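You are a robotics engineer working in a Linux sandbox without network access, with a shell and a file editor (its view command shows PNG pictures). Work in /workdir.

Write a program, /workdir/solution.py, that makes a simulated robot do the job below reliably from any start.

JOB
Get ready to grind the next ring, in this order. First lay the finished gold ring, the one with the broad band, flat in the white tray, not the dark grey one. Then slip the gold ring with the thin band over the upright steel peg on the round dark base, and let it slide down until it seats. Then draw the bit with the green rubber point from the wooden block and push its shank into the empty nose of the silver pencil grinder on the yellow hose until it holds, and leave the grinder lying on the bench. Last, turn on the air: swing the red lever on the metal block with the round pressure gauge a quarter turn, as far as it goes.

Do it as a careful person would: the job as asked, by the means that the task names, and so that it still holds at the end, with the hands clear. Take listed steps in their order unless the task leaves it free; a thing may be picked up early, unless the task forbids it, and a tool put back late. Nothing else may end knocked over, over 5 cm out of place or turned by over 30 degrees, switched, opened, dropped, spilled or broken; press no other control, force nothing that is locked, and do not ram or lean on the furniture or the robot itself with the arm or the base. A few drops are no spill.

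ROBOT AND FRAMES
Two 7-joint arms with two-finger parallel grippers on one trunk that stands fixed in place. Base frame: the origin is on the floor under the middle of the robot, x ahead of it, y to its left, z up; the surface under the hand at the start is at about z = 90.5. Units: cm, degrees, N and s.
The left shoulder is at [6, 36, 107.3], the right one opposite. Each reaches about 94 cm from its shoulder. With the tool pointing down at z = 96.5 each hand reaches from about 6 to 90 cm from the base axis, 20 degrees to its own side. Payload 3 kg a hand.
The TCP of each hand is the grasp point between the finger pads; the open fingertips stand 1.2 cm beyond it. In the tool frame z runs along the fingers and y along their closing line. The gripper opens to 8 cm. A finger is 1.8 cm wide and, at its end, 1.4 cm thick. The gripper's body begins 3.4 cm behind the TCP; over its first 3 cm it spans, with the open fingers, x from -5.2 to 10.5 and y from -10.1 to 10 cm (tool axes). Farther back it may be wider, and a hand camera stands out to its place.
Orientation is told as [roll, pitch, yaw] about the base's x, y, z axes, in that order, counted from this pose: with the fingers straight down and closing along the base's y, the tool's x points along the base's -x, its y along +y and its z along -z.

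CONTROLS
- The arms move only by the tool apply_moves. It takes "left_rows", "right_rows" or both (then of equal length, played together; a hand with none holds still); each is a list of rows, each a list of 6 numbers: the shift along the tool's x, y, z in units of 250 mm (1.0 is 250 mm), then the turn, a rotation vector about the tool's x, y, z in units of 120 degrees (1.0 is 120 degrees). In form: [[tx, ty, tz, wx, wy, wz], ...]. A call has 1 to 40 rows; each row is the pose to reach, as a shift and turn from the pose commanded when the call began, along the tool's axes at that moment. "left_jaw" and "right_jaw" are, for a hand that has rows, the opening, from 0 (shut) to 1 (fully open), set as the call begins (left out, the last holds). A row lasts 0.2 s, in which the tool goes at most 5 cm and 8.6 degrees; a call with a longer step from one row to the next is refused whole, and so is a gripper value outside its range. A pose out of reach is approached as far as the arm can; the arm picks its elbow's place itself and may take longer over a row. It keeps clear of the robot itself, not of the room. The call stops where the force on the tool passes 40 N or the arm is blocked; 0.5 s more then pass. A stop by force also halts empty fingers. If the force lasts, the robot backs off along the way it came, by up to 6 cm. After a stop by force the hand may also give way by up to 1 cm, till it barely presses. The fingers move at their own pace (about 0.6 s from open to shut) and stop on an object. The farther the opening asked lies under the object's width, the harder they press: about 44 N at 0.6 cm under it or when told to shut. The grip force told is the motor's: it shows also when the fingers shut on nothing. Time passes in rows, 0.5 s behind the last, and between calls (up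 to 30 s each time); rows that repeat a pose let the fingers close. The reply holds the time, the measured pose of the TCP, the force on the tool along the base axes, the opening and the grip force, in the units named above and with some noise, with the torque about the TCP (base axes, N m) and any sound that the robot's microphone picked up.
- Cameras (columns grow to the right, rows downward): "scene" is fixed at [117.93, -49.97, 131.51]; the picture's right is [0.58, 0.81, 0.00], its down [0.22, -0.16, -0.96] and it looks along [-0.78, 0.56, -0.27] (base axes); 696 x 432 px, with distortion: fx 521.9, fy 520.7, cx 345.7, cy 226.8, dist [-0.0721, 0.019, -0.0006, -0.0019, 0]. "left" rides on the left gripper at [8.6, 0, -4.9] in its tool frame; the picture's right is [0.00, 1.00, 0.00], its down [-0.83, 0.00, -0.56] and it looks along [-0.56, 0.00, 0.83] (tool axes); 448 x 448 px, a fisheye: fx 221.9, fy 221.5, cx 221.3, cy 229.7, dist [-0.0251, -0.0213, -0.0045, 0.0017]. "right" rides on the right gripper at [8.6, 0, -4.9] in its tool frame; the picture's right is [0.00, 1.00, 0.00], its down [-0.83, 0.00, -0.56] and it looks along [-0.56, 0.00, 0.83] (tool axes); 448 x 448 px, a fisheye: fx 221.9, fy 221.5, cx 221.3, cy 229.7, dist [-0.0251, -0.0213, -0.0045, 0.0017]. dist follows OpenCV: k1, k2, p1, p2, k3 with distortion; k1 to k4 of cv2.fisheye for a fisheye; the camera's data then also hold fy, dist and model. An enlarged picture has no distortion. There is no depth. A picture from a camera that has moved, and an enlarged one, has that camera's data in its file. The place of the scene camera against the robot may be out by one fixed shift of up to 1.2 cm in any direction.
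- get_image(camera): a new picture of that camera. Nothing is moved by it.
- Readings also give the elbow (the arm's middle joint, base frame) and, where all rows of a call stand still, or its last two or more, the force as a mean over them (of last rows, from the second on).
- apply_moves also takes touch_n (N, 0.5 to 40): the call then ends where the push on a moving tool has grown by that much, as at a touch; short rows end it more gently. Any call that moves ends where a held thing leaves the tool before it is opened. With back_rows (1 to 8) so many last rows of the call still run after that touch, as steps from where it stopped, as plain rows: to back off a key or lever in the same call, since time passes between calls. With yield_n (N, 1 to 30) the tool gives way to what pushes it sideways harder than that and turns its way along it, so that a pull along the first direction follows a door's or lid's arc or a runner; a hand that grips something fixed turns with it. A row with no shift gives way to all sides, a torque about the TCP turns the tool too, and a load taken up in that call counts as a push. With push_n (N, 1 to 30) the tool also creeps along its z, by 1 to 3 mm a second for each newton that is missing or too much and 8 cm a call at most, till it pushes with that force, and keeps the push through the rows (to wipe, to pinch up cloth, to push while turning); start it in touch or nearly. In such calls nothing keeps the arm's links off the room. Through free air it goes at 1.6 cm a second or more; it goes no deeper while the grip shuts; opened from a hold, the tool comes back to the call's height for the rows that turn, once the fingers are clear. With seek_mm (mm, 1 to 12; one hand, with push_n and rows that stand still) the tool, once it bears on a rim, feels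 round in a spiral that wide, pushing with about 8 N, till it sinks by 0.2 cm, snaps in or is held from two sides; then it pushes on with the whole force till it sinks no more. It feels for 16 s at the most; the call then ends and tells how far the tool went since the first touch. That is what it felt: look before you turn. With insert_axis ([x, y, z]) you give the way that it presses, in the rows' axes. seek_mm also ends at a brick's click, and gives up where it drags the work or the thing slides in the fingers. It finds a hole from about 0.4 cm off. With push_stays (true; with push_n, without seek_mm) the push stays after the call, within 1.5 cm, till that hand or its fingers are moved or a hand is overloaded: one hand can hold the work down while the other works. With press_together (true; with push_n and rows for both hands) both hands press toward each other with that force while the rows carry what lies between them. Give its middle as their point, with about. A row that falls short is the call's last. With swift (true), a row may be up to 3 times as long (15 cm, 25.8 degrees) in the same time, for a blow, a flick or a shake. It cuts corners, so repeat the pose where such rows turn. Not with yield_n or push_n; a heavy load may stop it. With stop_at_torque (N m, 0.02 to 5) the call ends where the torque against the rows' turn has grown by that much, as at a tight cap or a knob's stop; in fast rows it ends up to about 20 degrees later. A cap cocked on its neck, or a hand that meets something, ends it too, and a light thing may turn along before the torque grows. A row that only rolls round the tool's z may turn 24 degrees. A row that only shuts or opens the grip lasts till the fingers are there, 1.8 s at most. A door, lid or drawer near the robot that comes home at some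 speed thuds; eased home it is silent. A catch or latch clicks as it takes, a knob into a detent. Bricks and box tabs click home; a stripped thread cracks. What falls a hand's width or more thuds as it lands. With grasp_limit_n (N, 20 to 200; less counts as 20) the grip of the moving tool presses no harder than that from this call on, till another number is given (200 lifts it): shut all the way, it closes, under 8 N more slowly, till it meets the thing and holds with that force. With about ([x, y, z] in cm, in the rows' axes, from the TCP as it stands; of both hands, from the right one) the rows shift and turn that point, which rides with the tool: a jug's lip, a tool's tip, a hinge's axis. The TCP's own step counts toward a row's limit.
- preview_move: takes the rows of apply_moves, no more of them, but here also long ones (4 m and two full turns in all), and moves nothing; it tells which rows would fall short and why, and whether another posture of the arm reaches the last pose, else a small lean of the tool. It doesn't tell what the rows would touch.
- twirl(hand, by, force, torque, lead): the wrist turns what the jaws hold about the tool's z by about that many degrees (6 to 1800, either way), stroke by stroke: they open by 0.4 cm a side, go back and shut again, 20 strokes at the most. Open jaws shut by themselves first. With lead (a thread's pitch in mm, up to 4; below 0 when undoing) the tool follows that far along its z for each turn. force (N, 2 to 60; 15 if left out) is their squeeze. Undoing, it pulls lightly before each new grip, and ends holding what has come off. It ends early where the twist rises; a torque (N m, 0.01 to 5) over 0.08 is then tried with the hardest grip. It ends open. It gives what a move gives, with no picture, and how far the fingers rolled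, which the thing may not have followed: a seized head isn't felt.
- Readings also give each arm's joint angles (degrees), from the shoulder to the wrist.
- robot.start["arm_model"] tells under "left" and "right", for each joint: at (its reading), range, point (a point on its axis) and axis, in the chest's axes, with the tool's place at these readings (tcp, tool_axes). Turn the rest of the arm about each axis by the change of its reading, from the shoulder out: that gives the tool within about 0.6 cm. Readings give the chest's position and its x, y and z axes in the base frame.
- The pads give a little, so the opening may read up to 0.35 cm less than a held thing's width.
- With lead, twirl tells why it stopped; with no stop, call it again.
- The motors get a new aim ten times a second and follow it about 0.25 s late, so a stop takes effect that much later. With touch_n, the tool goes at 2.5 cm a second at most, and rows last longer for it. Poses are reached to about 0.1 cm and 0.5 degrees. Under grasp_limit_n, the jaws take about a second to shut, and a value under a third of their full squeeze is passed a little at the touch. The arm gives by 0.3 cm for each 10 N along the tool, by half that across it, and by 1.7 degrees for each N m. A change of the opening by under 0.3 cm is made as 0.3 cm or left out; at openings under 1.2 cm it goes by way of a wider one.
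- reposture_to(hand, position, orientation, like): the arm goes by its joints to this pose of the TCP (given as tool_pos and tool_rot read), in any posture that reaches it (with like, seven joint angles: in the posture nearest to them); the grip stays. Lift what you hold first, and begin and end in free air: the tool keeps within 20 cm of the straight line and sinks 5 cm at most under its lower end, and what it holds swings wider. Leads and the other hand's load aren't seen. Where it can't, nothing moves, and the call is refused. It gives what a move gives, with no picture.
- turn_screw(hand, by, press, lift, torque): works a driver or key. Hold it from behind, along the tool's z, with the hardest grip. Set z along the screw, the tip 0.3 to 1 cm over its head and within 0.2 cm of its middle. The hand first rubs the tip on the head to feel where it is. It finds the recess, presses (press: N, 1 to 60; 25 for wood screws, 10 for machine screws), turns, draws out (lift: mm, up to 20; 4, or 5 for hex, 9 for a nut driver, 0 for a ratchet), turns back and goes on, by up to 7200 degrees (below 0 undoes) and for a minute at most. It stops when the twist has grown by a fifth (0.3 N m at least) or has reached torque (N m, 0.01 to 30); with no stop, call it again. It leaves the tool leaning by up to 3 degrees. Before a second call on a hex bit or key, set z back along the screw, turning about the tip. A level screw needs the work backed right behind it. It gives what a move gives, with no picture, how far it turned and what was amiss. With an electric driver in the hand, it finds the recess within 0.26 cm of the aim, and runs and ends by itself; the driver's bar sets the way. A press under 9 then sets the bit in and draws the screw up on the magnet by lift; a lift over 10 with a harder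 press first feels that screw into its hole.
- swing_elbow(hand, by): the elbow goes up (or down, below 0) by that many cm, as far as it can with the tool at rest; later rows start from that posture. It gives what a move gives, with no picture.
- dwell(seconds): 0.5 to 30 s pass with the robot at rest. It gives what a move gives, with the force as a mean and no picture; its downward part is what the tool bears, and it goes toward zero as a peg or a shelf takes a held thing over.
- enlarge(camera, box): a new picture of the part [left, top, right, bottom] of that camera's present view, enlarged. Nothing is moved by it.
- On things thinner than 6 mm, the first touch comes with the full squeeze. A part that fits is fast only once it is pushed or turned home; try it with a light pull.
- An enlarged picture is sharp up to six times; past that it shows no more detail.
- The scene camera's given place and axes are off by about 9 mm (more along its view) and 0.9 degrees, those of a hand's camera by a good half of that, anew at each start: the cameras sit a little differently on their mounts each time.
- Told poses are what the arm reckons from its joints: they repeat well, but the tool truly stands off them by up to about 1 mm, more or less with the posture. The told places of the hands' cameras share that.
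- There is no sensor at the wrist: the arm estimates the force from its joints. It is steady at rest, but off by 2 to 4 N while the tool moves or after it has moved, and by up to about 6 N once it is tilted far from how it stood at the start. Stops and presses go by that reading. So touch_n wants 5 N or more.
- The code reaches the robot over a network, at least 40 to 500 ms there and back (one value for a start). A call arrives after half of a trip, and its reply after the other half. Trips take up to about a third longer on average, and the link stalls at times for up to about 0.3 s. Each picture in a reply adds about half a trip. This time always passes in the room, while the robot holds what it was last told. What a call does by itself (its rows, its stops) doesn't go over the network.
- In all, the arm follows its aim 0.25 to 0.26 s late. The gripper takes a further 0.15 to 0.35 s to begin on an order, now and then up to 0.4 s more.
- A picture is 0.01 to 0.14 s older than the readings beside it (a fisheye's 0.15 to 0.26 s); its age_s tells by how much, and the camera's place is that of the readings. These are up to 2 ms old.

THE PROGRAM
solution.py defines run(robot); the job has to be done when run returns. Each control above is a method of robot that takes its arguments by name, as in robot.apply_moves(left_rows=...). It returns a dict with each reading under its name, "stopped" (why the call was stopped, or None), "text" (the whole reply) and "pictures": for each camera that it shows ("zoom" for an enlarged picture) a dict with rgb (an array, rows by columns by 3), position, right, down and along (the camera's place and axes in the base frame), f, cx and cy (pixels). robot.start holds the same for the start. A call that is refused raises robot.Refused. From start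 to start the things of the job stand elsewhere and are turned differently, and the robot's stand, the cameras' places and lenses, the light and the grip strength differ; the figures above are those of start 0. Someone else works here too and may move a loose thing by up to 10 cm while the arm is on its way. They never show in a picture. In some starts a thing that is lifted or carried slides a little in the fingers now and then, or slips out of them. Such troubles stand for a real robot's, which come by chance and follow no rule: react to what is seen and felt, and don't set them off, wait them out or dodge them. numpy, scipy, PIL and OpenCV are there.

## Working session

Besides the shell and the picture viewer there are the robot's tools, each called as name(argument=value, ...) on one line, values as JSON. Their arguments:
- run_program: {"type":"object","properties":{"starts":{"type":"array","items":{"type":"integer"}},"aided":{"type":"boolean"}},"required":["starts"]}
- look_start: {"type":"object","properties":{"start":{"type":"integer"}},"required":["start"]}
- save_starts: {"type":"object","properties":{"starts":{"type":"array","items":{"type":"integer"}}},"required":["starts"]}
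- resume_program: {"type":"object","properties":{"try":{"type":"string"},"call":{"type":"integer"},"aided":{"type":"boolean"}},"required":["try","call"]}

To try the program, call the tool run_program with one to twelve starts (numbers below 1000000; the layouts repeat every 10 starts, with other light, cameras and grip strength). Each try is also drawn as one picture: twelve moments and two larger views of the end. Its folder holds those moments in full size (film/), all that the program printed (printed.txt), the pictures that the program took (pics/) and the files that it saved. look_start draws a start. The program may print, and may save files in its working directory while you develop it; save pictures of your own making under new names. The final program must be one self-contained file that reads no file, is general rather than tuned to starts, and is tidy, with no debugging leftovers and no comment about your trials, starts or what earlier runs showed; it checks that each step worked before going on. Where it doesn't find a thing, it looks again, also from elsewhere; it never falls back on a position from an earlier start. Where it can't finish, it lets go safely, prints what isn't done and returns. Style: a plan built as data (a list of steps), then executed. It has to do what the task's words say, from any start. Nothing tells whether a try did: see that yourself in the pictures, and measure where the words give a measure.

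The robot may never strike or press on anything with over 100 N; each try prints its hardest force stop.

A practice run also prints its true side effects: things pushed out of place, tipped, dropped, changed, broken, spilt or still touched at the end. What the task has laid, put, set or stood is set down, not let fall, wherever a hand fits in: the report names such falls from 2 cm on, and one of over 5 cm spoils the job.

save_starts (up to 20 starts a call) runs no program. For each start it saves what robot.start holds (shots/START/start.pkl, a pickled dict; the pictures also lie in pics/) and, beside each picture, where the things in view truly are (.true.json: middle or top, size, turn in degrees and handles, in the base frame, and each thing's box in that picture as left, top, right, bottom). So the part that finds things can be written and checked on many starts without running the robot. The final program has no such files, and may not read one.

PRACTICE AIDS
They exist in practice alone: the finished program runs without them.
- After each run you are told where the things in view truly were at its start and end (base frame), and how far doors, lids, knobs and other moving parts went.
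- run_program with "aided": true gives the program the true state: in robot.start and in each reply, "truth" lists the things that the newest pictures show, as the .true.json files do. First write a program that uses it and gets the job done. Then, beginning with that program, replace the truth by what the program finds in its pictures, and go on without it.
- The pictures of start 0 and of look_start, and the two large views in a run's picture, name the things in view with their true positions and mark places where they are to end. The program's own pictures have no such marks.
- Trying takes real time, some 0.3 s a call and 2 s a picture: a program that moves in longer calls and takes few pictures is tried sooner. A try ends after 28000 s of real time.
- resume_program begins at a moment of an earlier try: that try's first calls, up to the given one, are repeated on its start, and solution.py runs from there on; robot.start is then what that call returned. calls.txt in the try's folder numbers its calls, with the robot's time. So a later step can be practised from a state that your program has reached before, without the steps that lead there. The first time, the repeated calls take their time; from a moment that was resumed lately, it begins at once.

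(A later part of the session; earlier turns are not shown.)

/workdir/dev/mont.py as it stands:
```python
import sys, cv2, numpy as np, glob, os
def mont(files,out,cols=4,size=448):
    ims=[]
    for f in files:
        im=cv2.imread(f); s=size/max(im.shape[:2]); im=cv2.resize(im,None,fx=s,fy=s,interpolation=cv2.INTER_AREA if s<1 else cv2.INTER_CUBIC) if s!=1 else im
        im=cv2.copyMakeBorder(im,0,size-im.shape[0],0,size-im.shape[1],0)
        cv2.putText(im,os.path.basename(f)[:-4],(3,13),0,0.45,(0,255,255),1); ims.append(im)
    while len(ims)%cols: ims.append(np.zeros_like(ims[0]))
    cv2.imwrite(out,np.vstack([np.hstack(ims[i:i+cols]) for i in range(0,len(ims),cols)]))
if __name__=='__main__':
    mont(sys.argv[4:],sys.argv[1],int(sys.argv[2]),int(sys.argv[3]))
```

View /workdir/v/a.png

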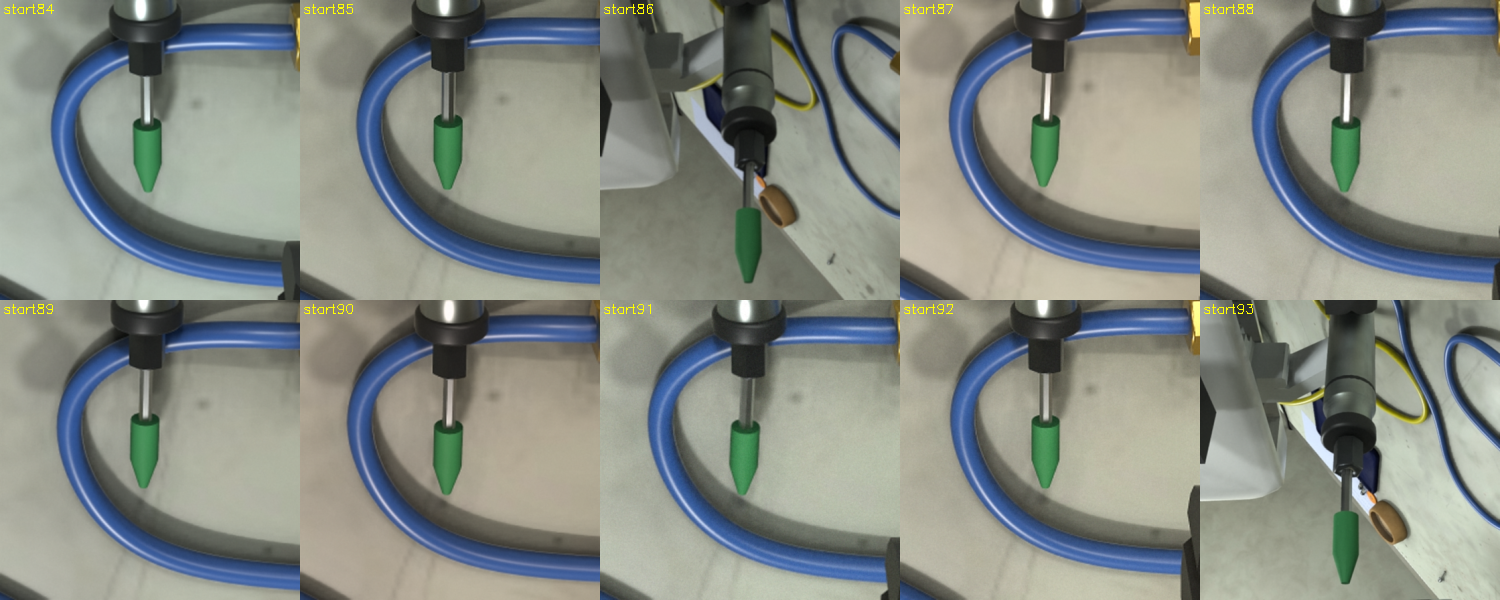

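```bash
cd /workdir && sed -n 520,1050p solution.py
```

```text
        total, weights = total + (tones(colours) - view.cast) * weight, weights + weight
    return total / weights


def search(pattern, views, middle, half, count=1):
    """The likeliest (place, heading) pairs of a pattern within `half` of a point on the bench, best first."""
    cell = float(np.clip(pattern.reach / 30, 0.12, 0.25))
    plan = Plan(middle, np.add(half, pattern.reach), cell, middle[2] + pattern.height)
    tone = blur(chart(views, plan), 0.7)
    layers = {colour: tint(colour, tone) for colour, *_ in pattern.signs}
    reach = int(pattern.reach / cell)
    x, y = np.mgrid[-reach:reach + 1, -reach:reach + 1] * cell
    scores = np.ones((len(pattern.headings), *plan.shape), np.float32)
    for score, (cos, sin, _) in zip(scores, map(along, pattern.headings)):
        for colour, region, worst, best in pattern.signs:
            kernel = np.float32(region(x * cos + y * sin, y * cos - x * sin))
            score *= ramp(cv2.filter2D(layers[colour], -1, kernel / kernel.sum()), worst, best)
    best = np.where((np.abs(plan.points - middle)[..., :2] <= half).all(-1), scores.max(0), 0)
    found = []
    while len(found) < count and best.max() > 0.12:
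        cell_at = np.unravel_index(best.argmax(), best.shape)
        found.append((plan.points[cell_at], pattern.headings[scores[(..., *cell_at)].argmax()]))
        best[np.linalg.norm(plan.points - plan.points[cell_at], axis=-1) < max(2.0, pattern.reach / 2)] = 0
    return found


# ---------------------------------------------------------------- measuring the things
# Each of these starts from a guess, and gives None where the pictures don't show the thing near it.

Ring = namedtuple("Ring", "middle axis band")
Rod = namedtuple("Rod", "tip axis")
Placed = namedtuple("Placed", "place yaw")


def pixels_for(length, view, point):
    return length * view.focal[0] / np.linalg.norm(point - view.eye)


def best_of(fits, enough, plenty=0.97):
    """The best supported of these (result, support) pairs, if it has enough; the first with plenty ends the search."""
    best, most = None, enough
    for result, support in fits:
        if support > most:
            best, most = result, support
        if most > plenty:
            break
    return best


def around(point, step):
    """A point and its neighbours on the level, nearest first."""
    shifts = sorted(((x, y, 0) for x in (0, -1, 1) for y in (0, -1, 1)), key=np.linalg.norm)
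    return point + step * np.array(shifts)


def measure_ring(view, feet, axis=UP, hidden=(), shift=0.3, rise=0.15, tilt=0.02):
    """The gold ring whose lower face lies about at one of these places."""
    def ring(x):
        return Ring(x[:3] + axis * x[3] / 2, tilted(axis, x[4:]), x[3])

    def fit(foot):
        x = [*foot, BROAD_BAND, 0, 0]
        for reach in (0.6 * max(shift, rise), 0.08):
            x, support = fit_outline(lambda x: [(ring_sections(*ring(x)), "gold"), *hidden], x,
                                     [shift, shift, rise, 0.05, tilt, tilt], [view], pixels_for(reach, view, foot))
        return ring(x), support

    return best_of(map(fit, feet), 0.6)


def same_band(ring, band):
    return abs(ring.band - band) < abs(ring.band - (BROAD_BAND + THIN_BAND - band))


def stub_heading(view, ring):
    """Which way the ring's casting stub points; if it doesn't show beside the band, it is in line with the view."""
    headings = np.arange(0, 360, 4)
    points = ring.middle + np.array([[along(h) * radius for radius in (1.08, 1.12, 1.16)] for h in headings])
    band = grown(silhouette(view, ring_sections(*ring)), 3).astype(np.float32)
    gold = (view.tint("gold", points) * (1 - lookup(band, view.project(points)))).mean(1)
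    score = gold + np.roll(gold, 1)
    return float(headings[score.argmax()]) if score.max() > 0.5 else heading(ring.middle - view.eye)


def measure_peg(view, foot, hidden):
    return best_of((fit_outline(lambda x: [*peg_parts(x), *hidden], start, [0.7, 0.7, 0.2], [view],
                                pixels_for(0.5, view, foot)) for start in around(foot, 1.5)[:5]), 0.7)


def measure_tray(view, foot, yaw):
    x = best_of((fit_outline(lambda x: tray_parts(x[:3], x[3]), [*start, yaw], [0.6, 0.6, 0.04, 4], [view],
                             pixels_for(0.5, view, foot)) for start in around(foot, 1.6)), 0.85)
    return None if x is None else Placed(x[:3], x[3])


def green_spot(views):
    """Where the rays to the largest green patch of each picture cross."""
    squares, sums = np.zeros((3, 3)), np.zeros(3)
    for view in views:
        green = shrunk(tint("green", tones(blur(view.rgb, 1.5)) - view.cast) > 0.6, 2)
        count, _, stats, middles = cv2.connectedComponentsWithStats(np.uint8(green))
        if count < 2:
            return None
        ray = view.rays(middles[1 + stats[1:, cv2.CC_STAT_AREA].argmax()])
        square = np.eye(3) - np.outer(ray, ray)
        squares, sums = squares + square, sums + square @ view.eye
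    return np.linalg.solve(squares, sums)


def fit_bit(views, middle, axis, length, shift, tilt):
    """The bit whose green head lies about at `middle`, with `length` of it in sight about along this axis."""
    x, support = fit_outline(lambda x: bit_parts(x[:3], tilted(axis, x[3:]), length), [*(middle - axis * 0.95), 0, 0],
                             [shift] * 3 + list(tilt), views, pixels_for(max(shift, 0.2), views[0], middle))
    return Rod(x[:3], tilted(axis, x[3:])), support


def measure_standing_bit(views, middle, axis, shift, tilt):
    return best_of([fit_bit(views, middle, axis, BIT_STANDING, shift, (tilt, tilt))], 0.6)


def measure_fallen_bit(views, middle):
    """It counts as lying flat unless a slope fits clearly better."""
    flat, support = max((fit_bit(views, middle, along(yaw), BIT_LENGTH, 0.35, (0.12, 0.025))
                         for yaw in range(0, 360, 15)), key=lambda fit: fit[1])
    sloping = [fit_bit(views, middle, unit(flat.axis + UP * rise), BIT_LENGTH, 0.2, (0.1, 0.045))
               for rise in (0.2, -0.2, 0.4, -0.4)]
    return best_of([(flat, support + 0.05), *sloping], 0.65)


def window(image, rows, columns, cell):
    """For each pixel, the mean over a box that reaches so far from it (cm, from and to) along rows and columns."""
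    reach = int(np.abs([rows, columns]).max() / cell) + 1
    steps = np.arange(-reach, reach + 1) * cell
    kernel = np.outer(*[(steps >= low - cell / 2) & (steps <= high + cell / 2) for low, high in (rows, columns)])
    return cv2.filter2D(image, -1, np.float32(kernel / kernel.sum()), borderType=cv2.BORDER_REPLICATE)


def bit_marks(view, bit):
    """Rays to the point, the shoulder and the shank's end of a bit that lies about like this one, if they show."""
    cell = 0.0125
    lengths, widths = np.arange(-1.2, 5.6, cell), np.arange(-0.5, 0.5, cell)
    strip = bit.tip + lengths[:, None, None] * bit.axis + widths[:, None] * SIDEWAYS

    def mean(image, rows, columns):
        return window(image, rows, columns, cell)

    green = view.tint("green", strip)
    step = mean(green, (0, 0.15), (-0.05, 0.05)) - mean(green, (-0.15, 0), (-0.05, 0.05))
    head = [mean(green, (0.2, 1.4), (-0.2, 0.2)) - mean(green, (-0.8, -0.1), (-0.1, 0.1)) + step,
            mean(green, (-1.0, -0.2), (-0.3, 0.3)) - step]
    point, shoulder = (np.unravel_index(score.argmax(), score.shape) for score in head)

    # The shank is smooth from the shoulder on, so the first edge across it is its end, whatever lies behind.
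    slopes = np.linalg.norm(np.gradient(blur(tones(view.sample(strip)[0]), 1.5), axis=(0, 1)), axis=-1)
    crosswise, lengthwise = np.log1p(np.minimum(slopes, 0.06) / 0.01)
    flanks = sum(weight * mean(lengthwise, (0.3, 2.0), (at - 0.01, at + 0.01))[shoulder[0]]
                 for at, weight in ((-0.22, -1), (-0.14, 1), (0.14, 1), (0.22, -1)))
    column = np.where(np.abs(widths - widths[shoulder[1]]) < 0.12, flanks, -9).argmax()
    edges = mean(crosswise, (0, 0), (-0.1, 0.1))[:, column]
    rows = np.flatnonzero(np.abs(lengths - lengths[point[0]] - BIT_LENGTH) < 0.5)
    firsts = np.array([edges[row] - edges[row - 60:row - 7].max() for row in rows])
    if min(score.max() for score in head) < 1.2 or firsts.max(initial=0) < 0.5:
        return None
    return unit([strip[point], strip[shoulder], strip[rows[firsts.argmax()], column]] - view.eye)


def measure_held_bit(view, bit):
    """The bit between the fingers; it and the view are in the tool's frame. The pads hide the head's sides, so the
    bit's length has to tell how far it is from the camera."""
    rays, slant = bit_marks(view, bit), np.degrees(np.arctan2(bit.axis[0], bit.axis[2]))
    if rays is None:
        return None

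    def misses(x):
        outward, _, axis = spin(SIDEWAYS, x[3]).T
        radii = [-0.095, 0.31, 0.15] * np.sign(rays @ axis)
        rims = x[:3] + np.outer([0, BIT_HEAD, BIT_LENGTH], axis) + np.outer(radii, outward)
        off = np.cross(rims - view.eye, rays) / [[0.015], [0.04], [0.015]]
        return np.r_[off[:, 1], off[2, [0, 2]], (x[3] - slant) / 4, (x[:3] - bit.tip) @ outward / 0.12]

    fit = least_squares(misses, [*bit.tip, slant])
    return Rod(fit.x[:3], spin(SIDEWAYS, fit.x[3])[:, 2]) if fit.cost < 8 else None


def measure_grinder(view, tip, yaw):
    """The lying grinder's nose. Of the guess, the place where the hose begins is the surest part."""
    def nose(x):
        axis = tilted(along(yaw), x[3:])
        return Rod(tip + spin(UP, yaw) @ x[:3] + 14.9 * (axis - along(yaw)), axis)

    def fit(aside, turn):
        x, support = fit_outline(lambda x: grinder_parts(*nose(x)), [0, aside, 0, turn, 0],
                                 [0.25, 0.4, 0.15, 0.04, 0.015], [view], pixels_for(0.3, view, tip))
        return nose(x), support

    return best_of((fit(aside, turn) for aside in (0, 0.5, -0.5) for turn in (0, 0.05, -0.05)), 0.7, plenty=0.9)


def measure_nose(view, guesses):
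    def fit(nose):
        order = 1 if (view.eye - nose.tip) @ nose.axis > 0 else -1
        x, support = fit_outline(lambda x: nose_parts(x[:3], tilted(nose.axis, x[3:]))[::order], [*nose.tip, 0, 0],
                                 [0.3, 0.3, 0.3, 0.04, 0.04], [view], pixels_for(0.22, view, nose.tip))
        return Rod(x[:3], tilted(nose.axis, x[3:])), support

    return best_of(map(fit, guesses), 0.55)


def bare_shank(view, nose):
    """How much shank shows between the nose and a green head in line with it."""
    lengths, side = np.arange(0.2, 3.0, 0.02), unit(np.cross(nose.axis, nose.tip - view.eye))
    line = nose.tip + lengths[:, None, None] * nose.axis + np.linspace(-0.15, 0.15, 5)[:, None] * side
    running = np.cumsum(view.tint("green", line).mean(1) - 0.5)
    return lengths[running.argmin()] if running[running.argmin():].max() - running.min() > 8 else np.inf


def measure_lever(view, middle, yaw):
    """The lever's pivot, told by the bare screw on it, and the way it points from there."""
    x, support = fit_outline(lambda x: lever_parts(x[:3], x[3]), [*middle, yaw], [0.7, 0.7, 0.2, 6], [view],
                             pixels_for(0.6, view, middle))
    ends = [Placed(x[:3] - along(way) * 2.1, way) for way in (x[3], x[3] + 180)]
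    reds = [view.tint("red", Plan(end.place, 0.2, 0.05, x[2] + 0.3).points).mean() for end in ends]
    return ends[int(np.argmin(reds))] if support > 0.75 and abs(reds[0] - reds[1]) > 0.2 else None


# ---------------------------------------------------------------- the hands

CAMERA_AXES = np.array([[0.0, 1.0, 0.0], [-0.827, 0.0, -0.5622], [-0.5622, 0.0, 0.827]])
STILL = [[0.0] * 6] * 3
CLEAR = 12.3  # over the bench, the height of a TCP whose fingers pass over the peg and the gauge
WIDTHS = {"ring": (1.75, 2.35), "bit": (0.35, 0.75), "grinder": (1.25, 1.75), "fallen thing": (0.1, 4.3)}

# Parts of the bench that a hand can come down on, by their middle and half size.
Area = namedtuple("Area", "middle half")
NEAR_PART, FAR_PART, RIGHT_PART = Area((50, 19), (21, 41)), Area((83, 11), (12, 20)), Area((62, -20), (24, 20))
OPEN_PART = Area((50, 24), (8, 16))

# For each hand: where it waits, the spot that it learns its camera's mount from, and the places and leans from which
# that camera overlooks its side of the bench.
Beat = namedtuple("Beat", "rest spot stations")
BEATS = {"left": Beat((52, 34, 112), (53, 21), [((44, 44, 116), -10), ((44, 20, 116), -10), ((44, -2, 116), -10),
                                                ((68, 8, 116), 5), ((64, 36, 116), 5)]),
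         "right": Beat((42, -42, 122), (52, -16), [((50, -12, 116), -5), ((62, -16, 116), 8)])}
OTHER_STANDPOINTS = [(0, 0, 0), (4, 6, -2), (-4, -3, 1)]
# The (yaw, lean, roll) of the tool and the camera's distance for the pictures that show how the camera is mounted.
MOUNT_POSES = [((-70, 0, 0), 24), ((-30, -30, 0), 22), ((0, -5, 22), 25), ((0, -15, 0), 32), ((0, 12, 0), 26),
               ((0, -5, -22), 25), ((70, 0, 0), 24)]


def pinching(point, axes):
    """The TCP's place at which the lowest edge of the fingertips is on this point."""
    return point - axes @ [np.clip(-3 * axes[2, 0], -0.9, 0.9), 0, 1.2]


class Hand:
    """One arm with its gripper and camera."""

    def __init__(self, robot, side, readings):
        self.robot, self.side, self.readings, self.beat = robot, side, readings, BEATS[side]
        self.lens = robot.start["pictures"][side]
        self.eye = self.to_tool(self.lens["position"])
        self.mount, self.cast, self.bench = None, 0.0, BENCH_Z
        self.overview, self.surveys = [], 0
        self.load, self.taken_at = None, None

    def reading(self, name):
        return np.array(self.readings[f"{self.side}_{name}"], float)

    @property
    def place(self):
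        return self.reading("tool_pos")

    @property
    def axes(self):
        return Rotation.from_euler("xyz", self.reading("tool_rot"), degrees=True).as_matrix() @ FINGERS_DOWN

    @property
    def width(self):
        return float(self.reading("width"))

    def to_tool(self, points):
        return (np.asarray(points, float) - self.place) @ self.axes

    def from_tool(self, points):
        return self.place + np.asarray(points, float) @ self.axes.T

    def over(self, point, height):
        """The point at this height over the bench."""
        return at_height(point, self.bench + height)

    def rows(self, places, axes=None, stride=4.0, turn=7.5):
        """Rows along straight lines through these places, turning to `axes` on the way to the first."""
        swing = Rotation.from_matrix(np.eye(3) if axes is None else self.axes.T @ axes).as_rotvec(degrees=True)
        rows, start = [], np.zeros(6)
        for goal in (np.r_[self.to_tool(place), swing] for place in places):
            length, angle = np.linalg.norm((goal - start).reshape(2, 3), axis=1)
            count = int(np.ceil(max(1, length / stride, angle / turn)))
            rows += (np.linspace(start, goal, count + 1)[1:] / np.repeat([25, 120], 3)).tolist()
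            start = goal
        return rows

    def play(self, rows, opening=None, **options):
        options[f"{self.side}_rows"] = rows
        if opening is not None:
            options[f"{self.side}_jaw"] = opening / 8
        reply = self.robot.apply_moves(**options)
        self.readings.update(reply)
        return reply

    def move(self, place, axes=None, stride=4.0, turn=7.5, **options):
        """A straight move; returns why it stopped early, if it did."""
        rows = self.rows([place], axes, stride, turn)
        for _ in range(len(rows) // 39):
            stopped = self.play(rows[:39], **options)["stopped"]
            if stopped:
                return stopped
            rows = self.rows([place], axes, stride, turn)
        return self.play(rows[:39] + rows[:39][-1:], **options)["stopped"]

    def go(self, place, axes=None, within=0.6, **options):
        """A straight move that has to arrive."""
        stopped = self.move(place, axes, **options)
        require(not stopped, f"the {self.side} hand stopped: {stopped}")
        require(np.linalg.norm(self.place - place) < within, f"the {self.side} hand can't reach {np.round(place)}")

    def settle(self, place, axes=None, **options):
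        for _ in range(3):
            self.go(place, axes, **options)
            if np.linalg.norm(self.place - place) < 0.05:
                break

    def feel(self, place, touch=8.0, stride=0.4):
        """Creeps towards a place; returns whether it touched something on the way."""
        return bool(self.move(place, stride=stride, touch_n=touch))

    def touch_down(self, place):
        """Comes down till it touches, which is expected about at this place; an early touch is tried more firmly."""
        if not self.feel(place + UP * 0.7):
            self.feel(place - UP * 0.9, touch=5.0, stride=0.09)
            if self.place[2] > place[2] + 0.13:
                self.feel(place - UP * 0.9, touch=7.0, stride=0.09)

    def rise(self):
        if self.place[2] < self.bench + CLEAR - 0.3:
            self.go(self.over(self.place, CLEAR), within=1.5, stride=2.0)

    def travel(self, place, axes=None, **options):
        """To a place in the free air above the bench, by way of a clear height."""
        self.rise()
        if axes is not None and abs(heading(-axes[:, 0]) - heading(-self.axes[:, 0])) > 170:
            self.go(self.place, facing(), within=5.0)
        self.go(place, axes, within=5.0, stride=2.5 if self.load else 4.0, **options)

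    def park(self):
        if apart(self.place, self.beat.rest) > 1:
            self.rise()
            if self.place[2] < self.beat.rest[2] + 5:
                self.move(self.place - self.axes[:, 2] * 6, stride=2.5)
            self.travel(np.array(self.beat.rest, float), facing())

    def holds(self, thing):
        return self.load == thing and WIDTHS[thing][0] < self.width < WIDTHS[thing][1]

    def take(self, thing):
        self.play(STILL, 0.0)
        self.load, self.taken_at = thing, (self.place, self.axes)
        require(self.holds(thing), f"the fingers didn't close on the {thing}")

    def pinch(self, point, axes, opening):
        """Brings the open fingers down around a point on a surface; returns whether their tips got down to it."""
        place = pinching(point, axes)
        self.travel(self.over(place, CLEAR), axes, opening=opening)
        if not self.feel(place + UP * 2.5, stride=0.5):
            self.touch_down(place)
        return self.place[2] < place[2] + 0.3

    def release(self):
        opening = self.width + 1.3
        require(any(not self.play(STILL, opening)["stopped"] for _ in range(3)), "the fingers don't open")
        self.load = None

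    def set_down(self, place, axes):
        """Lowers the load, from above, till it is borne about where this pose puts it, and lets go."""
        self.travel(self.over(place, CLEAR), axes, turn=5.0)
        self.touch_down(place)
        held = self.holds(self.load)
        self.release()
        self.rise()
        return held

    def put_back(self):
        """Leaves the hand empty, with whatever it still holds set down where it was taken."""
        if self.load and self.width > 0.1:
            self.set_down(*self.taken_at)
        self.load = None

    def take_picture(self, box=None):
        if box is None:
            picture = self.robot.get_image(camera=self.side)["pictures"][self.side]
        else:
            picture = self.robot.enlarge(camera=self.side, box=box)["pictures"]["zoom"]
        return View({**picture, "position": self.from_tool(self.eye)}, self.mount, self.cast)

    def look(self, point, radius):
        """An enlarged picture of what lies within `radius` of a point."""
        pose = dict(zip(("right", "down", "along"), CAMERA_AXES @ self.axes.T), position=self.from_tool(self.eye))
        whole = View({**self.lens, **pose}, self.mount)
        half = int(np.clip(whole.focal[0] * np.arctan2(radius, np.linalg.norm(point - whole.eye)), 24, 125))
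        u, v = np.clip(np.round(whole.project(point)), half, len(whole.rgb) - half).astype(int).tolist()
        return self.take_picture([u - half, v - half, u + half, v + half])

    def calibrate(self):
        """Learns how the camera sits on the hand, the bench's height and its tone, from several looks at one spot."""
        spot, pictures = self.over(self.beat.spot, 0), []
        for angles, distance in MOUNT_POSES:
            axes = facing(*angles)
            ray = unit(CAMERA_AXES[2] - 0.14 * CAMERA_AXES[1])
            self.travel(spot - axes @ (self.eye + ray * distance), axes)
            pictures.append(self.take_picture([106, 85, 336, 315]).picture)
        self.mount, self.bench = fit_mount(pictures, spot)
        self.cast = bench_tone([View(picture, self.mount) for picture in pictures], spot)

    def survey(self):
        """Overlooks the hand's side of the bench, each time from other standpoints."""
        shift, views = OTHER_STANDPOINTS[self.surveys % len(OTHER_STANDPOINTS)], []
        self.surveys += 1
        for station, lean in self.beat.stations:
            self.travel(np.add(station, shift, dtype=float), facing(0, lean))
            views.append(self.take_picture())
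        self.overview = views

    def likely(self, pattern, area, count=1):
        """Where the last survey shows a pattern in a part of the bench."""
        if not self.overview:
            self.survey()
        return search(pattern, self.overview, self.over(area.middle, 0), np.array(area.half), count)

    def find(self, name, patterns, areas, confirm, count=2):
        """What `confirm` makes of the first likely place at which it sees the thing from close by."""
        for _ in OTHER_STANDPOINTS:
            for area, pattern in product(areas, patterns):
                for place, yaw in self.likely(pattern, area, count):
                    found = confirm(place, yaw)
                    if found is not None:
                        return found
            self.overview = []
        raise Setback(f"the {name} can't be found")

    def spot(self, pattern, point, radius, play):
        """A close look at a point, and the pattern's place and heading within `play` of it, if it shows there."""
        view = self.look(point, radius)
        for place, yaw in search(pattern, [view], self.over(point, 0), play):
            return view, place, yaw
        return view, None, None


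# ---------------------------------------------------------------- the job

SHOULDER, WRIST, REACH, TWIST = np.array([6.0, 36.0, 107.3]), 21.0, 77.0, 138.0
GRIPPER_BOXES = np.array([[(-5.2, -10, -30), (5.2, 10, -3.4)], [(0, -2.5, -30), (10.5, 2.5, -3.4)]])
RING_OPENING, BIT_OPENING = 3.4, 1.6
GRINDER_GRIP = 6.8  # from the nose, ahead of the throttle collar
CROSSWISE_DEPTH = 0.95  # how far beyond the TCP a bit taken off the bench lies across the fingers
GIVE = 0.08  # cm for each N with which the two hands press on each other
IN_BORE, PAST_NOSE = 0.17, 0.75  # a shank lightly pushed this far beyond the nose's face is in the bore, or beside it
HOME_SHANK = 1.8  # no more of the shank than this shows when the bit is home


def gap(points, low, high):
    """The least distance of points from a box."""
    return np.linalg.norm(np.maximum(np.maximum(low - points, points - high), 0), axis=1).min(initial=9.0)


def bore_odds(away, depth):
    """What a touch that went this far beyond the nose's face tells of the odds that the bore is so far away from it."""
    if depth > PAST_NOSE:
        return 0.002 + ramp(away, 0.35, 0.55)
    if depth > IN_BORE:
        return 0.04 + ramp(away, 0.16, 0.07)
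    return 0.04 + ramp(away, 0.07, 0.16) * ramp(away, 0.65, 0.5)


class Job:
    """The actions and checks that the plan is made of. An action is skipped where its end is already reached."""

    def __init__(self, robot):
        readings = dict(robot.start)
        self.left, self.right = Hand(robot, "left", readings), Hand(robot, "right", readings)
        self.ring_left_at = self.peg = self.lever = self.shut_yaw = None
        self.bit = self.nose = self.nose_at_rest = None
        self.crosswise = self.nudged = self.bit_let_go = self.grinder_laid = False

    # -- getting ready, and carrying on after a setback

    def calibrate(self):
        for hand, other in ((self.left, self.right), (self.right, self.left)):
            if hand.mount is None:
                other.park()
                hand.calibrate()
        self.right.park()

    def calibrated(self):
        return self.left.mount is not None and self.right.mount is not None

    def regroup(self):
        """A bit held across the fingers shifts unseen, so after a setback it is set down and taken anew."""
        for hand in (self.left, self.right):
            hand.overview = []
            hand.rise()
        if not self.right.holds("grinder"):
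            self.right.put_back()
        if self.left.load and not (self.left.holds("ring") or self.left.holds("bit") and not self.crosswise):
            self.clear_hands()

    def clear_hands(self):
        self.put_grinder_back()
        for hand in (self.right, self.left):
            hand.put_back()
            hand.park()

    # -- room for the left hand

    def roomiest(self, point, options, opening):
        """Of these (axes, cost) options for pinching at a point, the axes that keep best within reach and off the peg
        and the tray, and the room that they leave."""
        hand, things = self.left, [np.zeros((0, 3))]
        for post, _ in hand.likely(PEG, NEAR_PART):
            foot = self.peg if self.peg is not None and apart(self.peg, post) < 2.5 else hand.over(post, 0)
            things += [*turned(foot, UP, [(PEG_BASE, 3.55), *[(z, 0.65) for z in np.linspace(2, PEG_HEIGHT, 8)]])]
        for middle, yaw in hand.likely(TRAY, NEAR_PART):
            corners = tray_parts(hand.over(middle, 0), yaw)[0][0][1]
```

```bash
cd /workdir && sed -n 1050,1561p solution.py
```

```text
            corners = tray_parts(hand.over(middle, 0), yaw)[0][0][1]
            things += [*np.linspace(corners, np.roll(corners, 1, 0), 20)]
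        things, fingers = np.concatenate(things), np.array([0.9, opening / 2 + 1.4, 1.1])

        def rated(axes, cost):
            place = pinching(point, axes)
            near = (things - place) @ axes
            reach = REACH - apart(place - axes[:, 2] * WRIST, SHOULDER)
            twist = TWIST - abs(heading(-axes[:, 0]) - heading(point - SHOULDER))
            over_bench = place[2] + axes[2] @ GRIPPER_BOXES[1, 1] - hand.bench
            room = min(reach, twist, over_bench, *[gap(near, *box) for box in GRIPPER_BOXES])
            finger_room = gap(near, fingers * [-1, -1, -4], fingers)
            return 20 * min(room, 0.7) + min(room, 3) + 8 * min(finger_room, 1) - cost, axes, min(room, finger_room)

        return max((rated(*option) for option in options), key=lambda rating: rating[0])[1:]

    def upright(self, point, stub=None):
        """Axes with the fingers straight down that suit a ring at this point, so that no pad meets its stub."""
        options = [(facing(yaw), abs(yaw) / 200 + (0 if stub is None else max(abs(wrap(yaw - stub, 180)) - 20, 0) / 10))
                   for yaw in range(-90, 91, 10)]
        return self.roomiest(point, options, RING_OPENING)[0]

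    def move_clear(self, grips):
        """Takes a fallen thing by the first grip for which the fingers get down, if any, lays it on a bare spot, and
        returns that spot. A grip is a point, the hand's allowed headings, its opening, and its heading at the spot."""
        hand = self.left
        spots = hand.likely(CLEARING, OPEN_PART)
        require(spots, "the bench has no bare spot")
        for point, yaws, opening, yaw_there in grips:
            options = [(facing(yaw, lean), abs(yaw) / 100 + abs(lean) / 10)
                       for yaw, lean in product(wrap(yaws), (0, 20, 30, -20, -40))]
            axes, room = self.roomiest(point, options, opening)
            if room >= 0 and hand.pinch(point, axes, opening):
                hand.take("fallen thing")
                axes = spin(UP, yaw_there - heading(-axes[:, 0])) @ axes
                require(hand.set_down(pinching(spots[0][0], axes), axes), "it has slipped out again")
                return spots[0][0]
        return None

    def make_room(self, point, yaws, opening):
        """Wipes just over a fallen thing with the shut fingers, from its free side, to nudge aside what hems it in."""
        hand, self.nudged = self.left, True
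        axes, room = self.roomiest(point, [(facing(yaw), abs(yaw) / 100) for yaw in wrap(yaws)], 0.0)
        for way in (axes[:, 1], -axes[:, 1]):
            if room > 0.6 and hand.pinch(point - way * (opening / 2 + 1.2), axes, 0.0):
                hand.go(hand.place + UP * 0.8, stride=1.0)
                hand.feel(hand.place + way * (opening + 1.8))
                return

    # -- the rings

    def ring_near(self, place, radius, band):
        """The ring with this band that lies about there, on the bench or on the peg's base, and the picture of it."""
        view, place, _ = self.left.spot(RING, place, radius, radius - 1.2)
        if place is None:
            return None
        raised = view.on_level(view.project(place), place[2] + PEG_BASE)
        ring = measure_ring(view, [self.left.over(place, 0.1), self.left.over(raised, PEG_BASE)])
        return (ring, view) if ring and same_band(ring, band) else None

    def straddle_ring(self, ring, view, band):
        """Brings the fingers down on both sides of a ring; returns whether there is room to."""
        hand = self.left
        hand.go(hand.over(ring.middle, CLEAR), self.upright(hand.over(ring.middle, 0), stub_heading(view, ring)))
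        if hand.feel(hand.over(ring.middle, 4.0), stride=0.5):
            return False
        seen = self.ring_near(ring.middle, 2.2, band)
        require(seen, "the ring is no longer there")
        hand.settle(hand.over(seen[0].middle, 3.2))
        hand.touch_down(hand.over(seen[0].middle, 1.2))
        return hand.place[2] < hand.bench + 1.8

    def pick_ring(self, band):
        """Takes the ring with this band. If it lies badly, it is first moved clear."""
        hand = self.left
        if hand.holds("ring"):
            return

        def posts_near(place):
            return [post for post, _ in hand.likely(PEG, NEAR_PART) if apart(post, place) < 6.8]

        def confirm(place, _=None):
            yaw = sum(np.clip(heading(post - place), -90, 90) for post in posts_near(place))
            hand.travel(hand.over(place, CLEAR), facing(yaw), opening=RING_OPENING)
            return self.ring_near(place, 2.8, band)

        ring, view = hand.find("ring", [RING], [NEAR_PART], confirm, count=4)
        if posts_near(ring.middle):
            self.find_peg()
        if posts_near(ring.middle) or not self.straddle_ring(ring, view, band):
            foot = hand.over(ring.middle, PEG_BASE if ring.middle[2] > hand.bench + 1.2 else TRAY_FLOOR / 2)
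            choices = [range(-135, 136, 15), (-90, 90), (-135, 45), (-45, 135)]
            spot = self.move_clear([(foot, np.array(yaws), 2.9, 0) for yaws in choices])
            if spot is None:
                self.ring_left_at = ring.middle
                raise Setback("the fingers don't get down beside the ring")
            seen = confirm(spot)
            require(seen and self.straddle_ring(*seen, band), "the ring has rolled away")
        hand.take("ring")
        hand.go(hand.place + UP * 2.5, stride=1.0)
        if not same_band(self.held_ring(), band):
            hand.put_back()
            raise Setback("that was the other ring")

    def held_ring(self):
        """The ring in the fingers. Where it doesn't stand out from its background, the hand turns and looks again."""
        hand = self.left
        for turn in (0, 45, -45):
            if turn:
                hand.travel(hand.over(hand.place, CLEAR), facing(heading(hand.place - SHOULDER) + turn))
            require(hand.holds("ring"), "the ring has slipped out")
            foot, fingers = hand.from_tool([0, 0, 1.35]), finger_parts(hand.place, hand.axes, hand.width)
            ring = measure_ring(hand.look(foot, 2.0), [foot], -hand.axes[:, 2], fingers, rise=0.3, tilt=0.1)
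            if ring and angle_between(ring.axis, -hand.axes[:, 2]) < 20:
                return ring
        hand.put_back()
        raise Setback("the ring sits badly in the fingers")

    def pose_for_ring(self, ring, middle):
        """The pose that holds the ring level, with its middle there."""
        level = turn_onto(ring.axis, UP) if angle_between(ring.axis, UP) > 4 else np.eye(3)
        return middle + level @ (self.left.place - ring.middle), level @ self.left.axes

    def find_tray(self):
        hand = self.left

        def confirm(place, _):
            hand.travel(hand.over(place, CLEAR), self.upright(hand.over(place, TRAY_FLOOR)))
            view, place, yaw = hand.spot(TRAY, place, 11.0, 3.0)
            return None if place is None else measure_tray(view, hand.over(place, 0), yaw)

        return hand.find("white tray", [TRAY], [NEAR_PART], confirm)

    def lay_in_tray(self):
        middle = self.left.over(self.find_tray().place, TRAY_FLOOR + BROAD_BAND / 2)
        require(self.left.set_down(*self.pose_for_ring(self.held_ring(), middle)), "the ring slipped out over the tray")
        self.ring_left_at = middle

    def ring_lies_in_tray(self):
        hand, place = self.left, self.ring_left_at
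        if place is None or hand.load:
            return False
        tray = self.find_tray()
        hand.travel(hand.over(place, CLEAR))
        seen = self.ring_near(place, 3.0, BROAD_BAND)
        return bool(seen and (np.abs((seen[0].middle - tray.place) @ spin(UP, tray.yaw)) < [6.0, 4.0, 1.2]).all())

    def peg_near(self, place):
        hand = self.left
        view, place, _ = hand.spot(PEG, hand.over(place, 3.0), 6.0, 2.0)
        fingers = finger_parts(hand.place, hand.axes, 0.0)
        return None if place is None else measure_peg(view, hand.over(place, 0), fingers)

    def find_peg(self):
        def confirm(place, _):
            self.left.travel(self.left.over(place, CLEAR), facing())
            return self.peg_near(place)

        self.peg = self.left.find("peg", [PEG], [NEAR_PART], confirm)

    def slip_over_peg(self):
        hand = self.left
        self.find_peg()
        for _ in range(3):
            ring = self.held_ring()
            place, axes = self.pose_for_ring(ring, self.peg + UP * (PEG_HEIGHT + 1.6))
            far = apart(place, hand.place) > 1.0 or angle_between(axes[:, 2], hand.axes[:, 2]) > 3
            hand.settle(place, axes, stride=1.5)
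            if not far:
                break
            self.peg = self.peg_near(self.peg)
            require(self.peg is not None, "the peg is no longer there")
        hand.feel(place - UP * 4.4, touch=6.0, stride=0.3)
        require(hand.place[2] < place[2] - 2.6, "the ring caught on the top of the peg")
        hand.release()
        hand.rise()

    def ring_sits_on_peg(self):
        hand = self.left
        if hand.load:
            return False
        self.find_peg()
        seat = self.peg + UP * 4.6
        post = [(turned(self.peg, UP, [(5.8, 0.76), (PEG_HEIGHT, 0.61)]), None)]
        ring = measure_ring(hand.look(seat, 2.2), [seat], hidden=post, shift=0.06, rise=0.4, tilt=0.06)
        return bool(ring and apart(ring.middle, seat) < 0.3 and ring.middle[2] < seat[2] + 0.7)

    # -- the bit and the grinder

    def find_air_block(self):
        """The grinder's hose starts at the block, so the lever on it tells where the grinder can be held up."""
        if self.lever is None:
            self.left.park()
            self.find_lever()

    def bit_near(self, place, _=None):
        """The bit that stands or lies about there, from looks from two sides."""
        hand, outward = self.left, heading(place - SHOULDER)
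        for _ in range(2):
            views = []
            for side in (-35, 35):
                hand.travel(hand.over(place, 12.5) - 3 * along(outward), facing(outward + side, 15), opening=2.5)
                views.append(hand.look(place, 4.2))
            place, aim = green_spot(views), place
            if place is None or np.linalg.norm(place - aim) > 8:
                return None
            if place[2] > hand.bench + 3.2:
                return measure_standing_bit(views, place, -UP, shift=0.2, tilt=0.05)
            if np.linalg.norm(place - aim) < 1.5:
                break
        return measure_fallen_bit(views, place)

    def take_bit(self):
        hand = self.left
        if hand.holds("bit"):
            return
        self.put_grinder_back()
        self.right.park()
        bit = hand.find("green bit", [BIT, FALLEN_BIT], [FAR_PART, NEAR_PART], self.bit_near, count=1)
        self.crosswise = bit.axis[2] > -0.8
        if self.crosswise:
            self.pick_bit_up(bit)
        else:
            self.draw_bit(bit)
        hand.go(hand.over(hand.place, CLEAR + 2), stride=2.0)
        require(hand.holds("bit"), "the bit has slipped out")

    def draw_bit(self, bit):
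        hand = self.left
        hand.go(bit.tip + UP * 2.8, facing(heading(bit.tip - SHOULDER), 22), stride=2.5)
        head = bit.tip + bit.axis * 0.95
        bit = measure_standing_bit([hand.look(head, 2.5)], head, bit.axis, shift=0.12, tilt=0.02)
        require(bit, "the bit is no longer there")
        grip = bit.tip + bit.axis * 0.75
        hand.settle(grip + UP * 2.5)
        require(not hand.feel(grip), "something is in the fingers' way")
        hand.take("bit")
        self.bit = Rod(hand.to_tool(bit.tip) * [1, 0, 1], unit(bit.axis @ hand.axes * [1, 0, 1]))
        hand.go(hand.place - hand.axes @ self.bit.axis * 3.0, stride=0.5)

    def straddle_head(self, bit):
        """Brings the fingers down beside a lying bit's head, shank across them; returns whether there is room to."""
        head = self.left.over(bit.tip + bit.axis * 0.9, 0)
        axes, room = self.roomiest(head, [(facing(heading(-bit.axis)), 0)], BIT_OPENING)
        flat = abs(bit.axis[2]) < 0.14 and bit.tip[2] < head[2] + 0.6
        return room > 0.6 and flat and self.left.pinch(head, axes, BIT_OPENING)

    def pick_bit_up(self, bit):
        """Takes a fallen bit by its head. If it lies badly, it is first moved clear, by its sides or its ends."""
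        hand, yaws = self.left, heading(bit.axis) + np.array([0, 180])

        def under(length, aside=0.0):
            point = bit.tip + bit.axis * length + across(bit.axis)[0] * aside
            return at_height(point, max(point[2] - 0.4, hand.bench))

        if not self.straddle_head(bit):
            grips = [(under(length), yaws, BIT_OPENING, 90) for length in (1.0, 3.4, 2.2)]
            grips += [(under(BIT_LENGTH / 2, aside), yaws + 90, BIT_LENGTH + 0.8, 0) for aside in (0, 0.55, -0.55)]
            spot = self.move_clear(grips)
            if spot is None and not self.nudged:
                self.make_room(*grips[0][:3])
            require(spot is not None, "the fingers don't get down beside the bit")
            bit = self.bit_near(spot)
            require(bit and self.straddle_head(bit), "the bit has rolled away")
        hand.take("bit")
        self.bit = Rod(np.array([hand.to_tool(bit.tip)[0], 0.0, CROSSWISE_DEPTH]), np.array([1.0, 0.0, 0.0]))

    def find_grinder(self):
        hand = self.right

        def confirm(tip, yaw):
            hand.travel(hand.over(tip - along(yaw) * 4.8, 16.0), facing(yaw, -15), opening=3.4)
            middle = tip - along(yaw) * 7.0
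            view = hand.look(middle, 11.0)
            for tip, yaw in search(GRINDER, [view], hand.over(tip, 0), 3.0):
                return measure_grinder(view, hand.over(tip, 1.0), yaw)

        return hand.find("grinder", [GRINDER], [Area(self.lever.place + [-4, 24, 0], (20, 14))], confirm)

    def take_grinder(self):
        hand = self.right
        if hand.holds("grinder"):
            return
        self.left.park()
        nose = self.find_grinder()
        grip = nose.tip - nose.axis * GRINDER_GRIP
        hand.go(hand.over(grip, 5.0), facing(heading(nose.axis)), stride=3.0)
        hand.touch_down(hand.over(grip, 1.2))
        require(hand.place[2] < hand.bench + 1.9, "the fingers don't get down beside the grinder")
        hand.go(hand.place + UP * 0.1)
        self.grinder_laid = False
        hand.take("grinder")
        self.nose = Rod(hand.to_tool(nose.tip) * [1, 0, 1], unit(nose.axis @ hand.axes * [1, 0, 1]))
        self.nose_at_rest = self.nose_at_rest or self.nose_now()
        hand.go(hand.place + UP * 6, stride=1.5)
        require(hand.holds("grinder"), "the grinder has slipped out")

    def put_grinder_back(self):
        """Lays a held grinder where it first lay."""
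        if self.right.holds("grinder"):
            self.left.park()
            rest, level = self.nose_at_rest, facing(heading(self.nose_at_rest.axis))
            axes = turn_onto(level @ self.nose.axis, rest.axis) @ level
            self.grinder_laid = self.right.set_down(rest.tip - axes @ self.nose.tip, axes)

    def nose_now(self):
        return Rod(self.right.from_tool(self.nose.tip), self.right.axes @ self.nose.axis)

    def sight_nose(self, wide=False):
        """Takes the nose's place in the right hand anew, from a look with the left camera, and returns that view."""
        right, nose = self.right, self.nose_now()
        view = self.left.look(nose.tip - nose.axis * 0.5, 4.0 if wide else 2.6)
        slips = product((0, -0.6, 0.6, -1.2, 1.2, -1.8), (0, -5, 5, -10, 10)) if wide else [(0, 0)]
        slid = [(nose.tip + nose.axis * slide - right.place, spin(right.axes[:, 1], pitch)) for slide, pitch in slips]
        nose = measure_nose(view, [Rod(right.place + turn @ tip, turn @ nose.axis) for tip, turn in slid])
        if nose is None:
            self.put_grinder_back()
            raise Setback("the grinder's nose isn't where the hand held it")
        self.nose = Rod(right.to_tool(nose.tip), nose.axis @ right.axes)
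        return view

    def sight_bit(self):
        hand = self.left
        require(hand.holds("bit"), "the bit has slipped out")
        if self.crosswise:
            return True
        view = hand.look(hand.from_tool(self.bit.tip + self.bit.axis * 2.2), 3.0)
        bit = measure_held_bit(view.seen_from(hand.place, hand.axes), self.bit)
        self.bit = bit or self.bit
        return bit is not None

    def before_nose(self, distance, axes=None):
        """The left hand's pose that has the shank's end this far before the nose, in line with it."""
        nose = self.nose_now()
        if axes is None:
            axes = frame_of(-nose.axis, [0.0, 0.57, -0.82]) @ frame_of(self.bit.axis, SIDEWAYS).T
        return nose.tip + nose.axis * distance - axes @ (self.bit.tip + self.bit.axis * BIT_LENGTH), axes

    def line_up(self):
        """A bit held along the fingers meets the nose from the left; one held across them meets it from ahead."""
        left, right = self.left, self.right
        if self.crosswise:
            right.go(right.over(self.lever.place + [-11, 26, 0], 16.0), facing(0, 0, 58), stride=1.5, turn=5.0)
        else:
            right.go(right.over(self.lever.place + [-8, 24, 0], 12.5), facing(90, 35), stride=1.5, turn=5.0)
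        place, axes = self.before_nose(3.5)
        left.go(place - axes[:, 2] * 6, axes, stride=3.0)
        left.go(place, stride=2.0)
        self.sight_nose(wide=True)
        if np.linalg.norm(self.nose.tip) < GRINDER_GRIP - 1.5:
            self.put_grinder_back()
            raise Setback("the grinder has slid back in the fingers")
        self.sight_bit()
        _, axes = self.before_nose(1.2)
        for distance in (1.2, 1.6, 2.2, 0.9):
            left.settle(*self.before_nose(distance, axes), stride=1.5)
            self.sight_nose()
            if self.sight_bit() and np.linalg.norm(self.before_nose(distance, axes)[0] - left.place) < 0.4:
                break
        return axes

    def find_bore(self, axes):
        """Touches the nose lightly, each time where the bore is likeliest, till the shank goes deeper than it does on
        the nose's face. Along the pads, where a bit can slide, its place is less sure than across them."""
        hand, axis, touches, face = self.left, self.nose_now().axis, [], 0.0
        grid = np.mgrid[-0.8:0.81:0.04, -0.4:0.41:0.04].reshape(2, -1).T
        offsets = grid @ [np.cross(axes[:, 1], axis), axes[:, 1]]
        seen_odds = np.exp(-np.linalg.norm(grid / [0.14, 0.08], axis=1))
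        for _ in range(24):
            odds = np.prod([seen_odds, *[bore_odds(away, depth - face) for away, depth in touches]], axis=0)
            hand.settle(self.before_nose(0.5, axes)[0] + offsets[odds.argmax()], axes, stride=0.5)
            hand.feel(hand.place - axis * 1.7, touch=6.0, stride=0.12)
            require(hand.holds("bit"), "the bit has slipped out")
            reached = hand.place - self.before_nose(0.0, hand.axes)[0]
            depth = -reached @ axis
            if IN_BORE < depth - face < PAST_NOSE:
                return
            hand.go(hand.place + axis * (depth + 0.9), stride=0.6)
            touches.append((np.linalg.norm(offsets - reached - axis * depth, axis=1), depth))
            face = np.median([0.0, *[depth for _, depth in touches if depth < PAST_NOSE]])
        raise Setback("the shank doesn't find the bore")

    def push_bit_home(self):
        hand, axes = self.left, self.line_up()
        axis = self.nose_now().axis
        try:
            self.find_bore(axes)
            idle = hand.reading("wrist_force")
            reply = hand.play(hand.rows([hand.place - axis * 2.6], stride=0.1), touch_n=20)
            require("snap" in (reply.get("heard") or ""), "the bit didn't snap in")
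            hand.move(hand.place + axis * GIVE * max((hand.reading("wrist_force") - idle) @ axis, 0), stride=0.5)
            self.bit_let_go = True
            hand.release()
        finally:
            hand.move(hand.place + axis * 3.0, stride=1.0)

    def bit_is_home(self):
        if self.left.load or not self.bit_let_go:
            return False
        if self.right.holds("grinder") and bare_shank(self.sight_nose(wide=True), self.nose_now()) < HOME_SHANK:
            return True
        self.clear_hands()
        self.bit_let_go = self.lying_grinder_has_bit()
        return self.bit_let_go

    def lay_grinder_down(self):
        if not self.grinder_laid:
            self.take_grinder()
            self.put_grinder_back()
        require(self.grinder_laid, "the grinder slipped out")

    def grinder_is_laid(self):
        return self.grinder_laid and self.lying_grinder_has_bit()

    def lying_grinder_has_bit(self):
        nose = self.find_grinder()
        head = nose.tip + nose.axis * 2.1
        return self.right.look(head, 3.0).tint("green", Plan(head, 0.5, 0.05, head[2]).points).mean() > 0.2

    # -- the air

    def lever_near(self, middle):
        view, middle, yaw = self.right.spot(LEVER, middle, 5.0, 2.0)
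        return None if middle is None else measure_lever(view, middle, yaw)

    def find_lever(self):
        hand = self.right

        def confirm(middle, _):
            hand.travel(middle + [-6.0, 6.0, 12.0], facing(-20))
            return self.lever_near(middle)

        self.lever = hand.find("red lever", [LEVER], [RIGHT_PART], confirm)
        if self.shut_yaw is None:
            self.shut_yaw = self.lever.yaw

    def swing_lever(self):
        """Pushes the lever round, near its end, with a corner of the shut fingers."""
        hand = self.right
        self.find_lever()
        about = spin(UP, self.shut_yaw + 90)
        axes = about @ spin([0, 1, 0], -4) @ spin([1, 0, 0], 12) @ facing(-90)

        def pushing(angle, clearance=0.0):
            corner = self.lever.place + spin(UP, self.shut_yaw + angle) @ [4.2, -0.5 - clearance, 0]
            return corner - about @ [1.4, 0.9, 0.75] - axes[:, 2] * 1.25

        done = max(wrap(self.lever.yaw - self.shut_yaw), 0)
        hand.go(pushing(done, 0.8) + about @ [-1, 0, 9], axes, opening=0.0)
        hand.go(pushing(done, 0.8) + UP * 2.5, stride=2.0)
        try:
            require(not hand.feel(pushing(done, 0.8), stride=0.5), "something is in the fingers' way")
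            arc = [pushing(angle) for angle in np.linspace(done, max(done, 80), 9)]
            if not hand.play(hand.rows(arc, stride=0.5), touch_n=20)["stopped"]:
                hand.feel(pushing(90, -0.6), touch=10.0, stride=0.1)
                hand.move(pushing(90, 0.6), stride=1.0)
        finally:
            hand.move(hand.place + about @ [-1, 0, 9])

    def air_is_on(self):
        self.find_lever()
        return wrap(self.lever.yaw - self.shut_yaw) > 87.5


# ---------------------------------------------------------------- the plan

Step = namedtuple("Step", "aim actions check")
PLAN = [
    Step("learn how the cameras sit on the hands", [(Job.calibrate,)], Job.calibrated),
    Step("lay the broad ring flat in the white tray",
         [(Job.pick_ring, BROAD_BAND), (Job.lay_in_tray,)], Job.ring_lies_in_tray),
    Step("slip the thin ring over the peg", [(Job.pick_ring, THIN_BAND), (Job.slip_over_peg,)], Job.ring_sits_on_peg),
    Step("push the green bit into the grinder's nose",
         [(Job.find_air_block,), (Job.take_bit,), (Job.take_grinder,), (Job.push_bit_home,)], Job.bit_is_home),
    Step("leave the grinder lying on the bench", [(Job.lay_grinder_down,)], Job.grinder_is_laid),
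    Step("turn on the air", [(Job.swing_lever,)], Job.air_is_on),
]
TRIES = 10


def carry_out(job, step, mishaps):
    """Tries a step till its check holds, now and then from empty hands; returns whether it does."""
    for attempt in range(TRIES):
        try:
            if attempt:
                job.regroup()
                if step.check(job):
                    return True
                if attempt % 3 == 0:
                    job.clear_hands()
            for action, *arguments in step.actions:
                action(job, *arguments)
            require(step.check(job), "the check failed")
            return True
        except mishaps as why:
            print(f"Setback while trying to {step.aim}: {why}")
    return False


def run(robot):
    job, left_to_do = Job(robot), list(PLAN)
    mishaps = (Setback, robot.Refused, ValueError, cv2.error)  # the last two: a fit to a picture breaks down
    while left_to_do and carry_out(job, left_to_do[0], mishaps):
        left_to_do.pop(0)
    for _ in range(3):
        try:
            job.regroup()
            job.clear_hands()
            break
        except mishaps as why:
            print(f"Setback while clearing the hands: {why}")
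    print("Not done: " + "; ".join(step.aim for step in left_to_do) if left_to_do else "All done.")
```

```bash
cd /workdir && ls runs/038_start86/pics/*_zoom.png | tail -5; python3 dev/mont.py v/a.png 5 300 $(ls runs/038_start86/pics/*_zoom.png | tail -5) $(ls runs/038_start93/pics/*_zoom.png | tail -5); grep -n -i "left the tool\|thud" runs/038_start91/calls.txt | cut -c1-300
```

```text
runs/038_start86/pics/177_zoom.png
runs/038_start86/pics/188_zoom.png
runs/038_start86/pics/189_zoom.png
runs/038_start86/pics/191_zoom.png
runs/038_start86/pics/202_zoom.png
```

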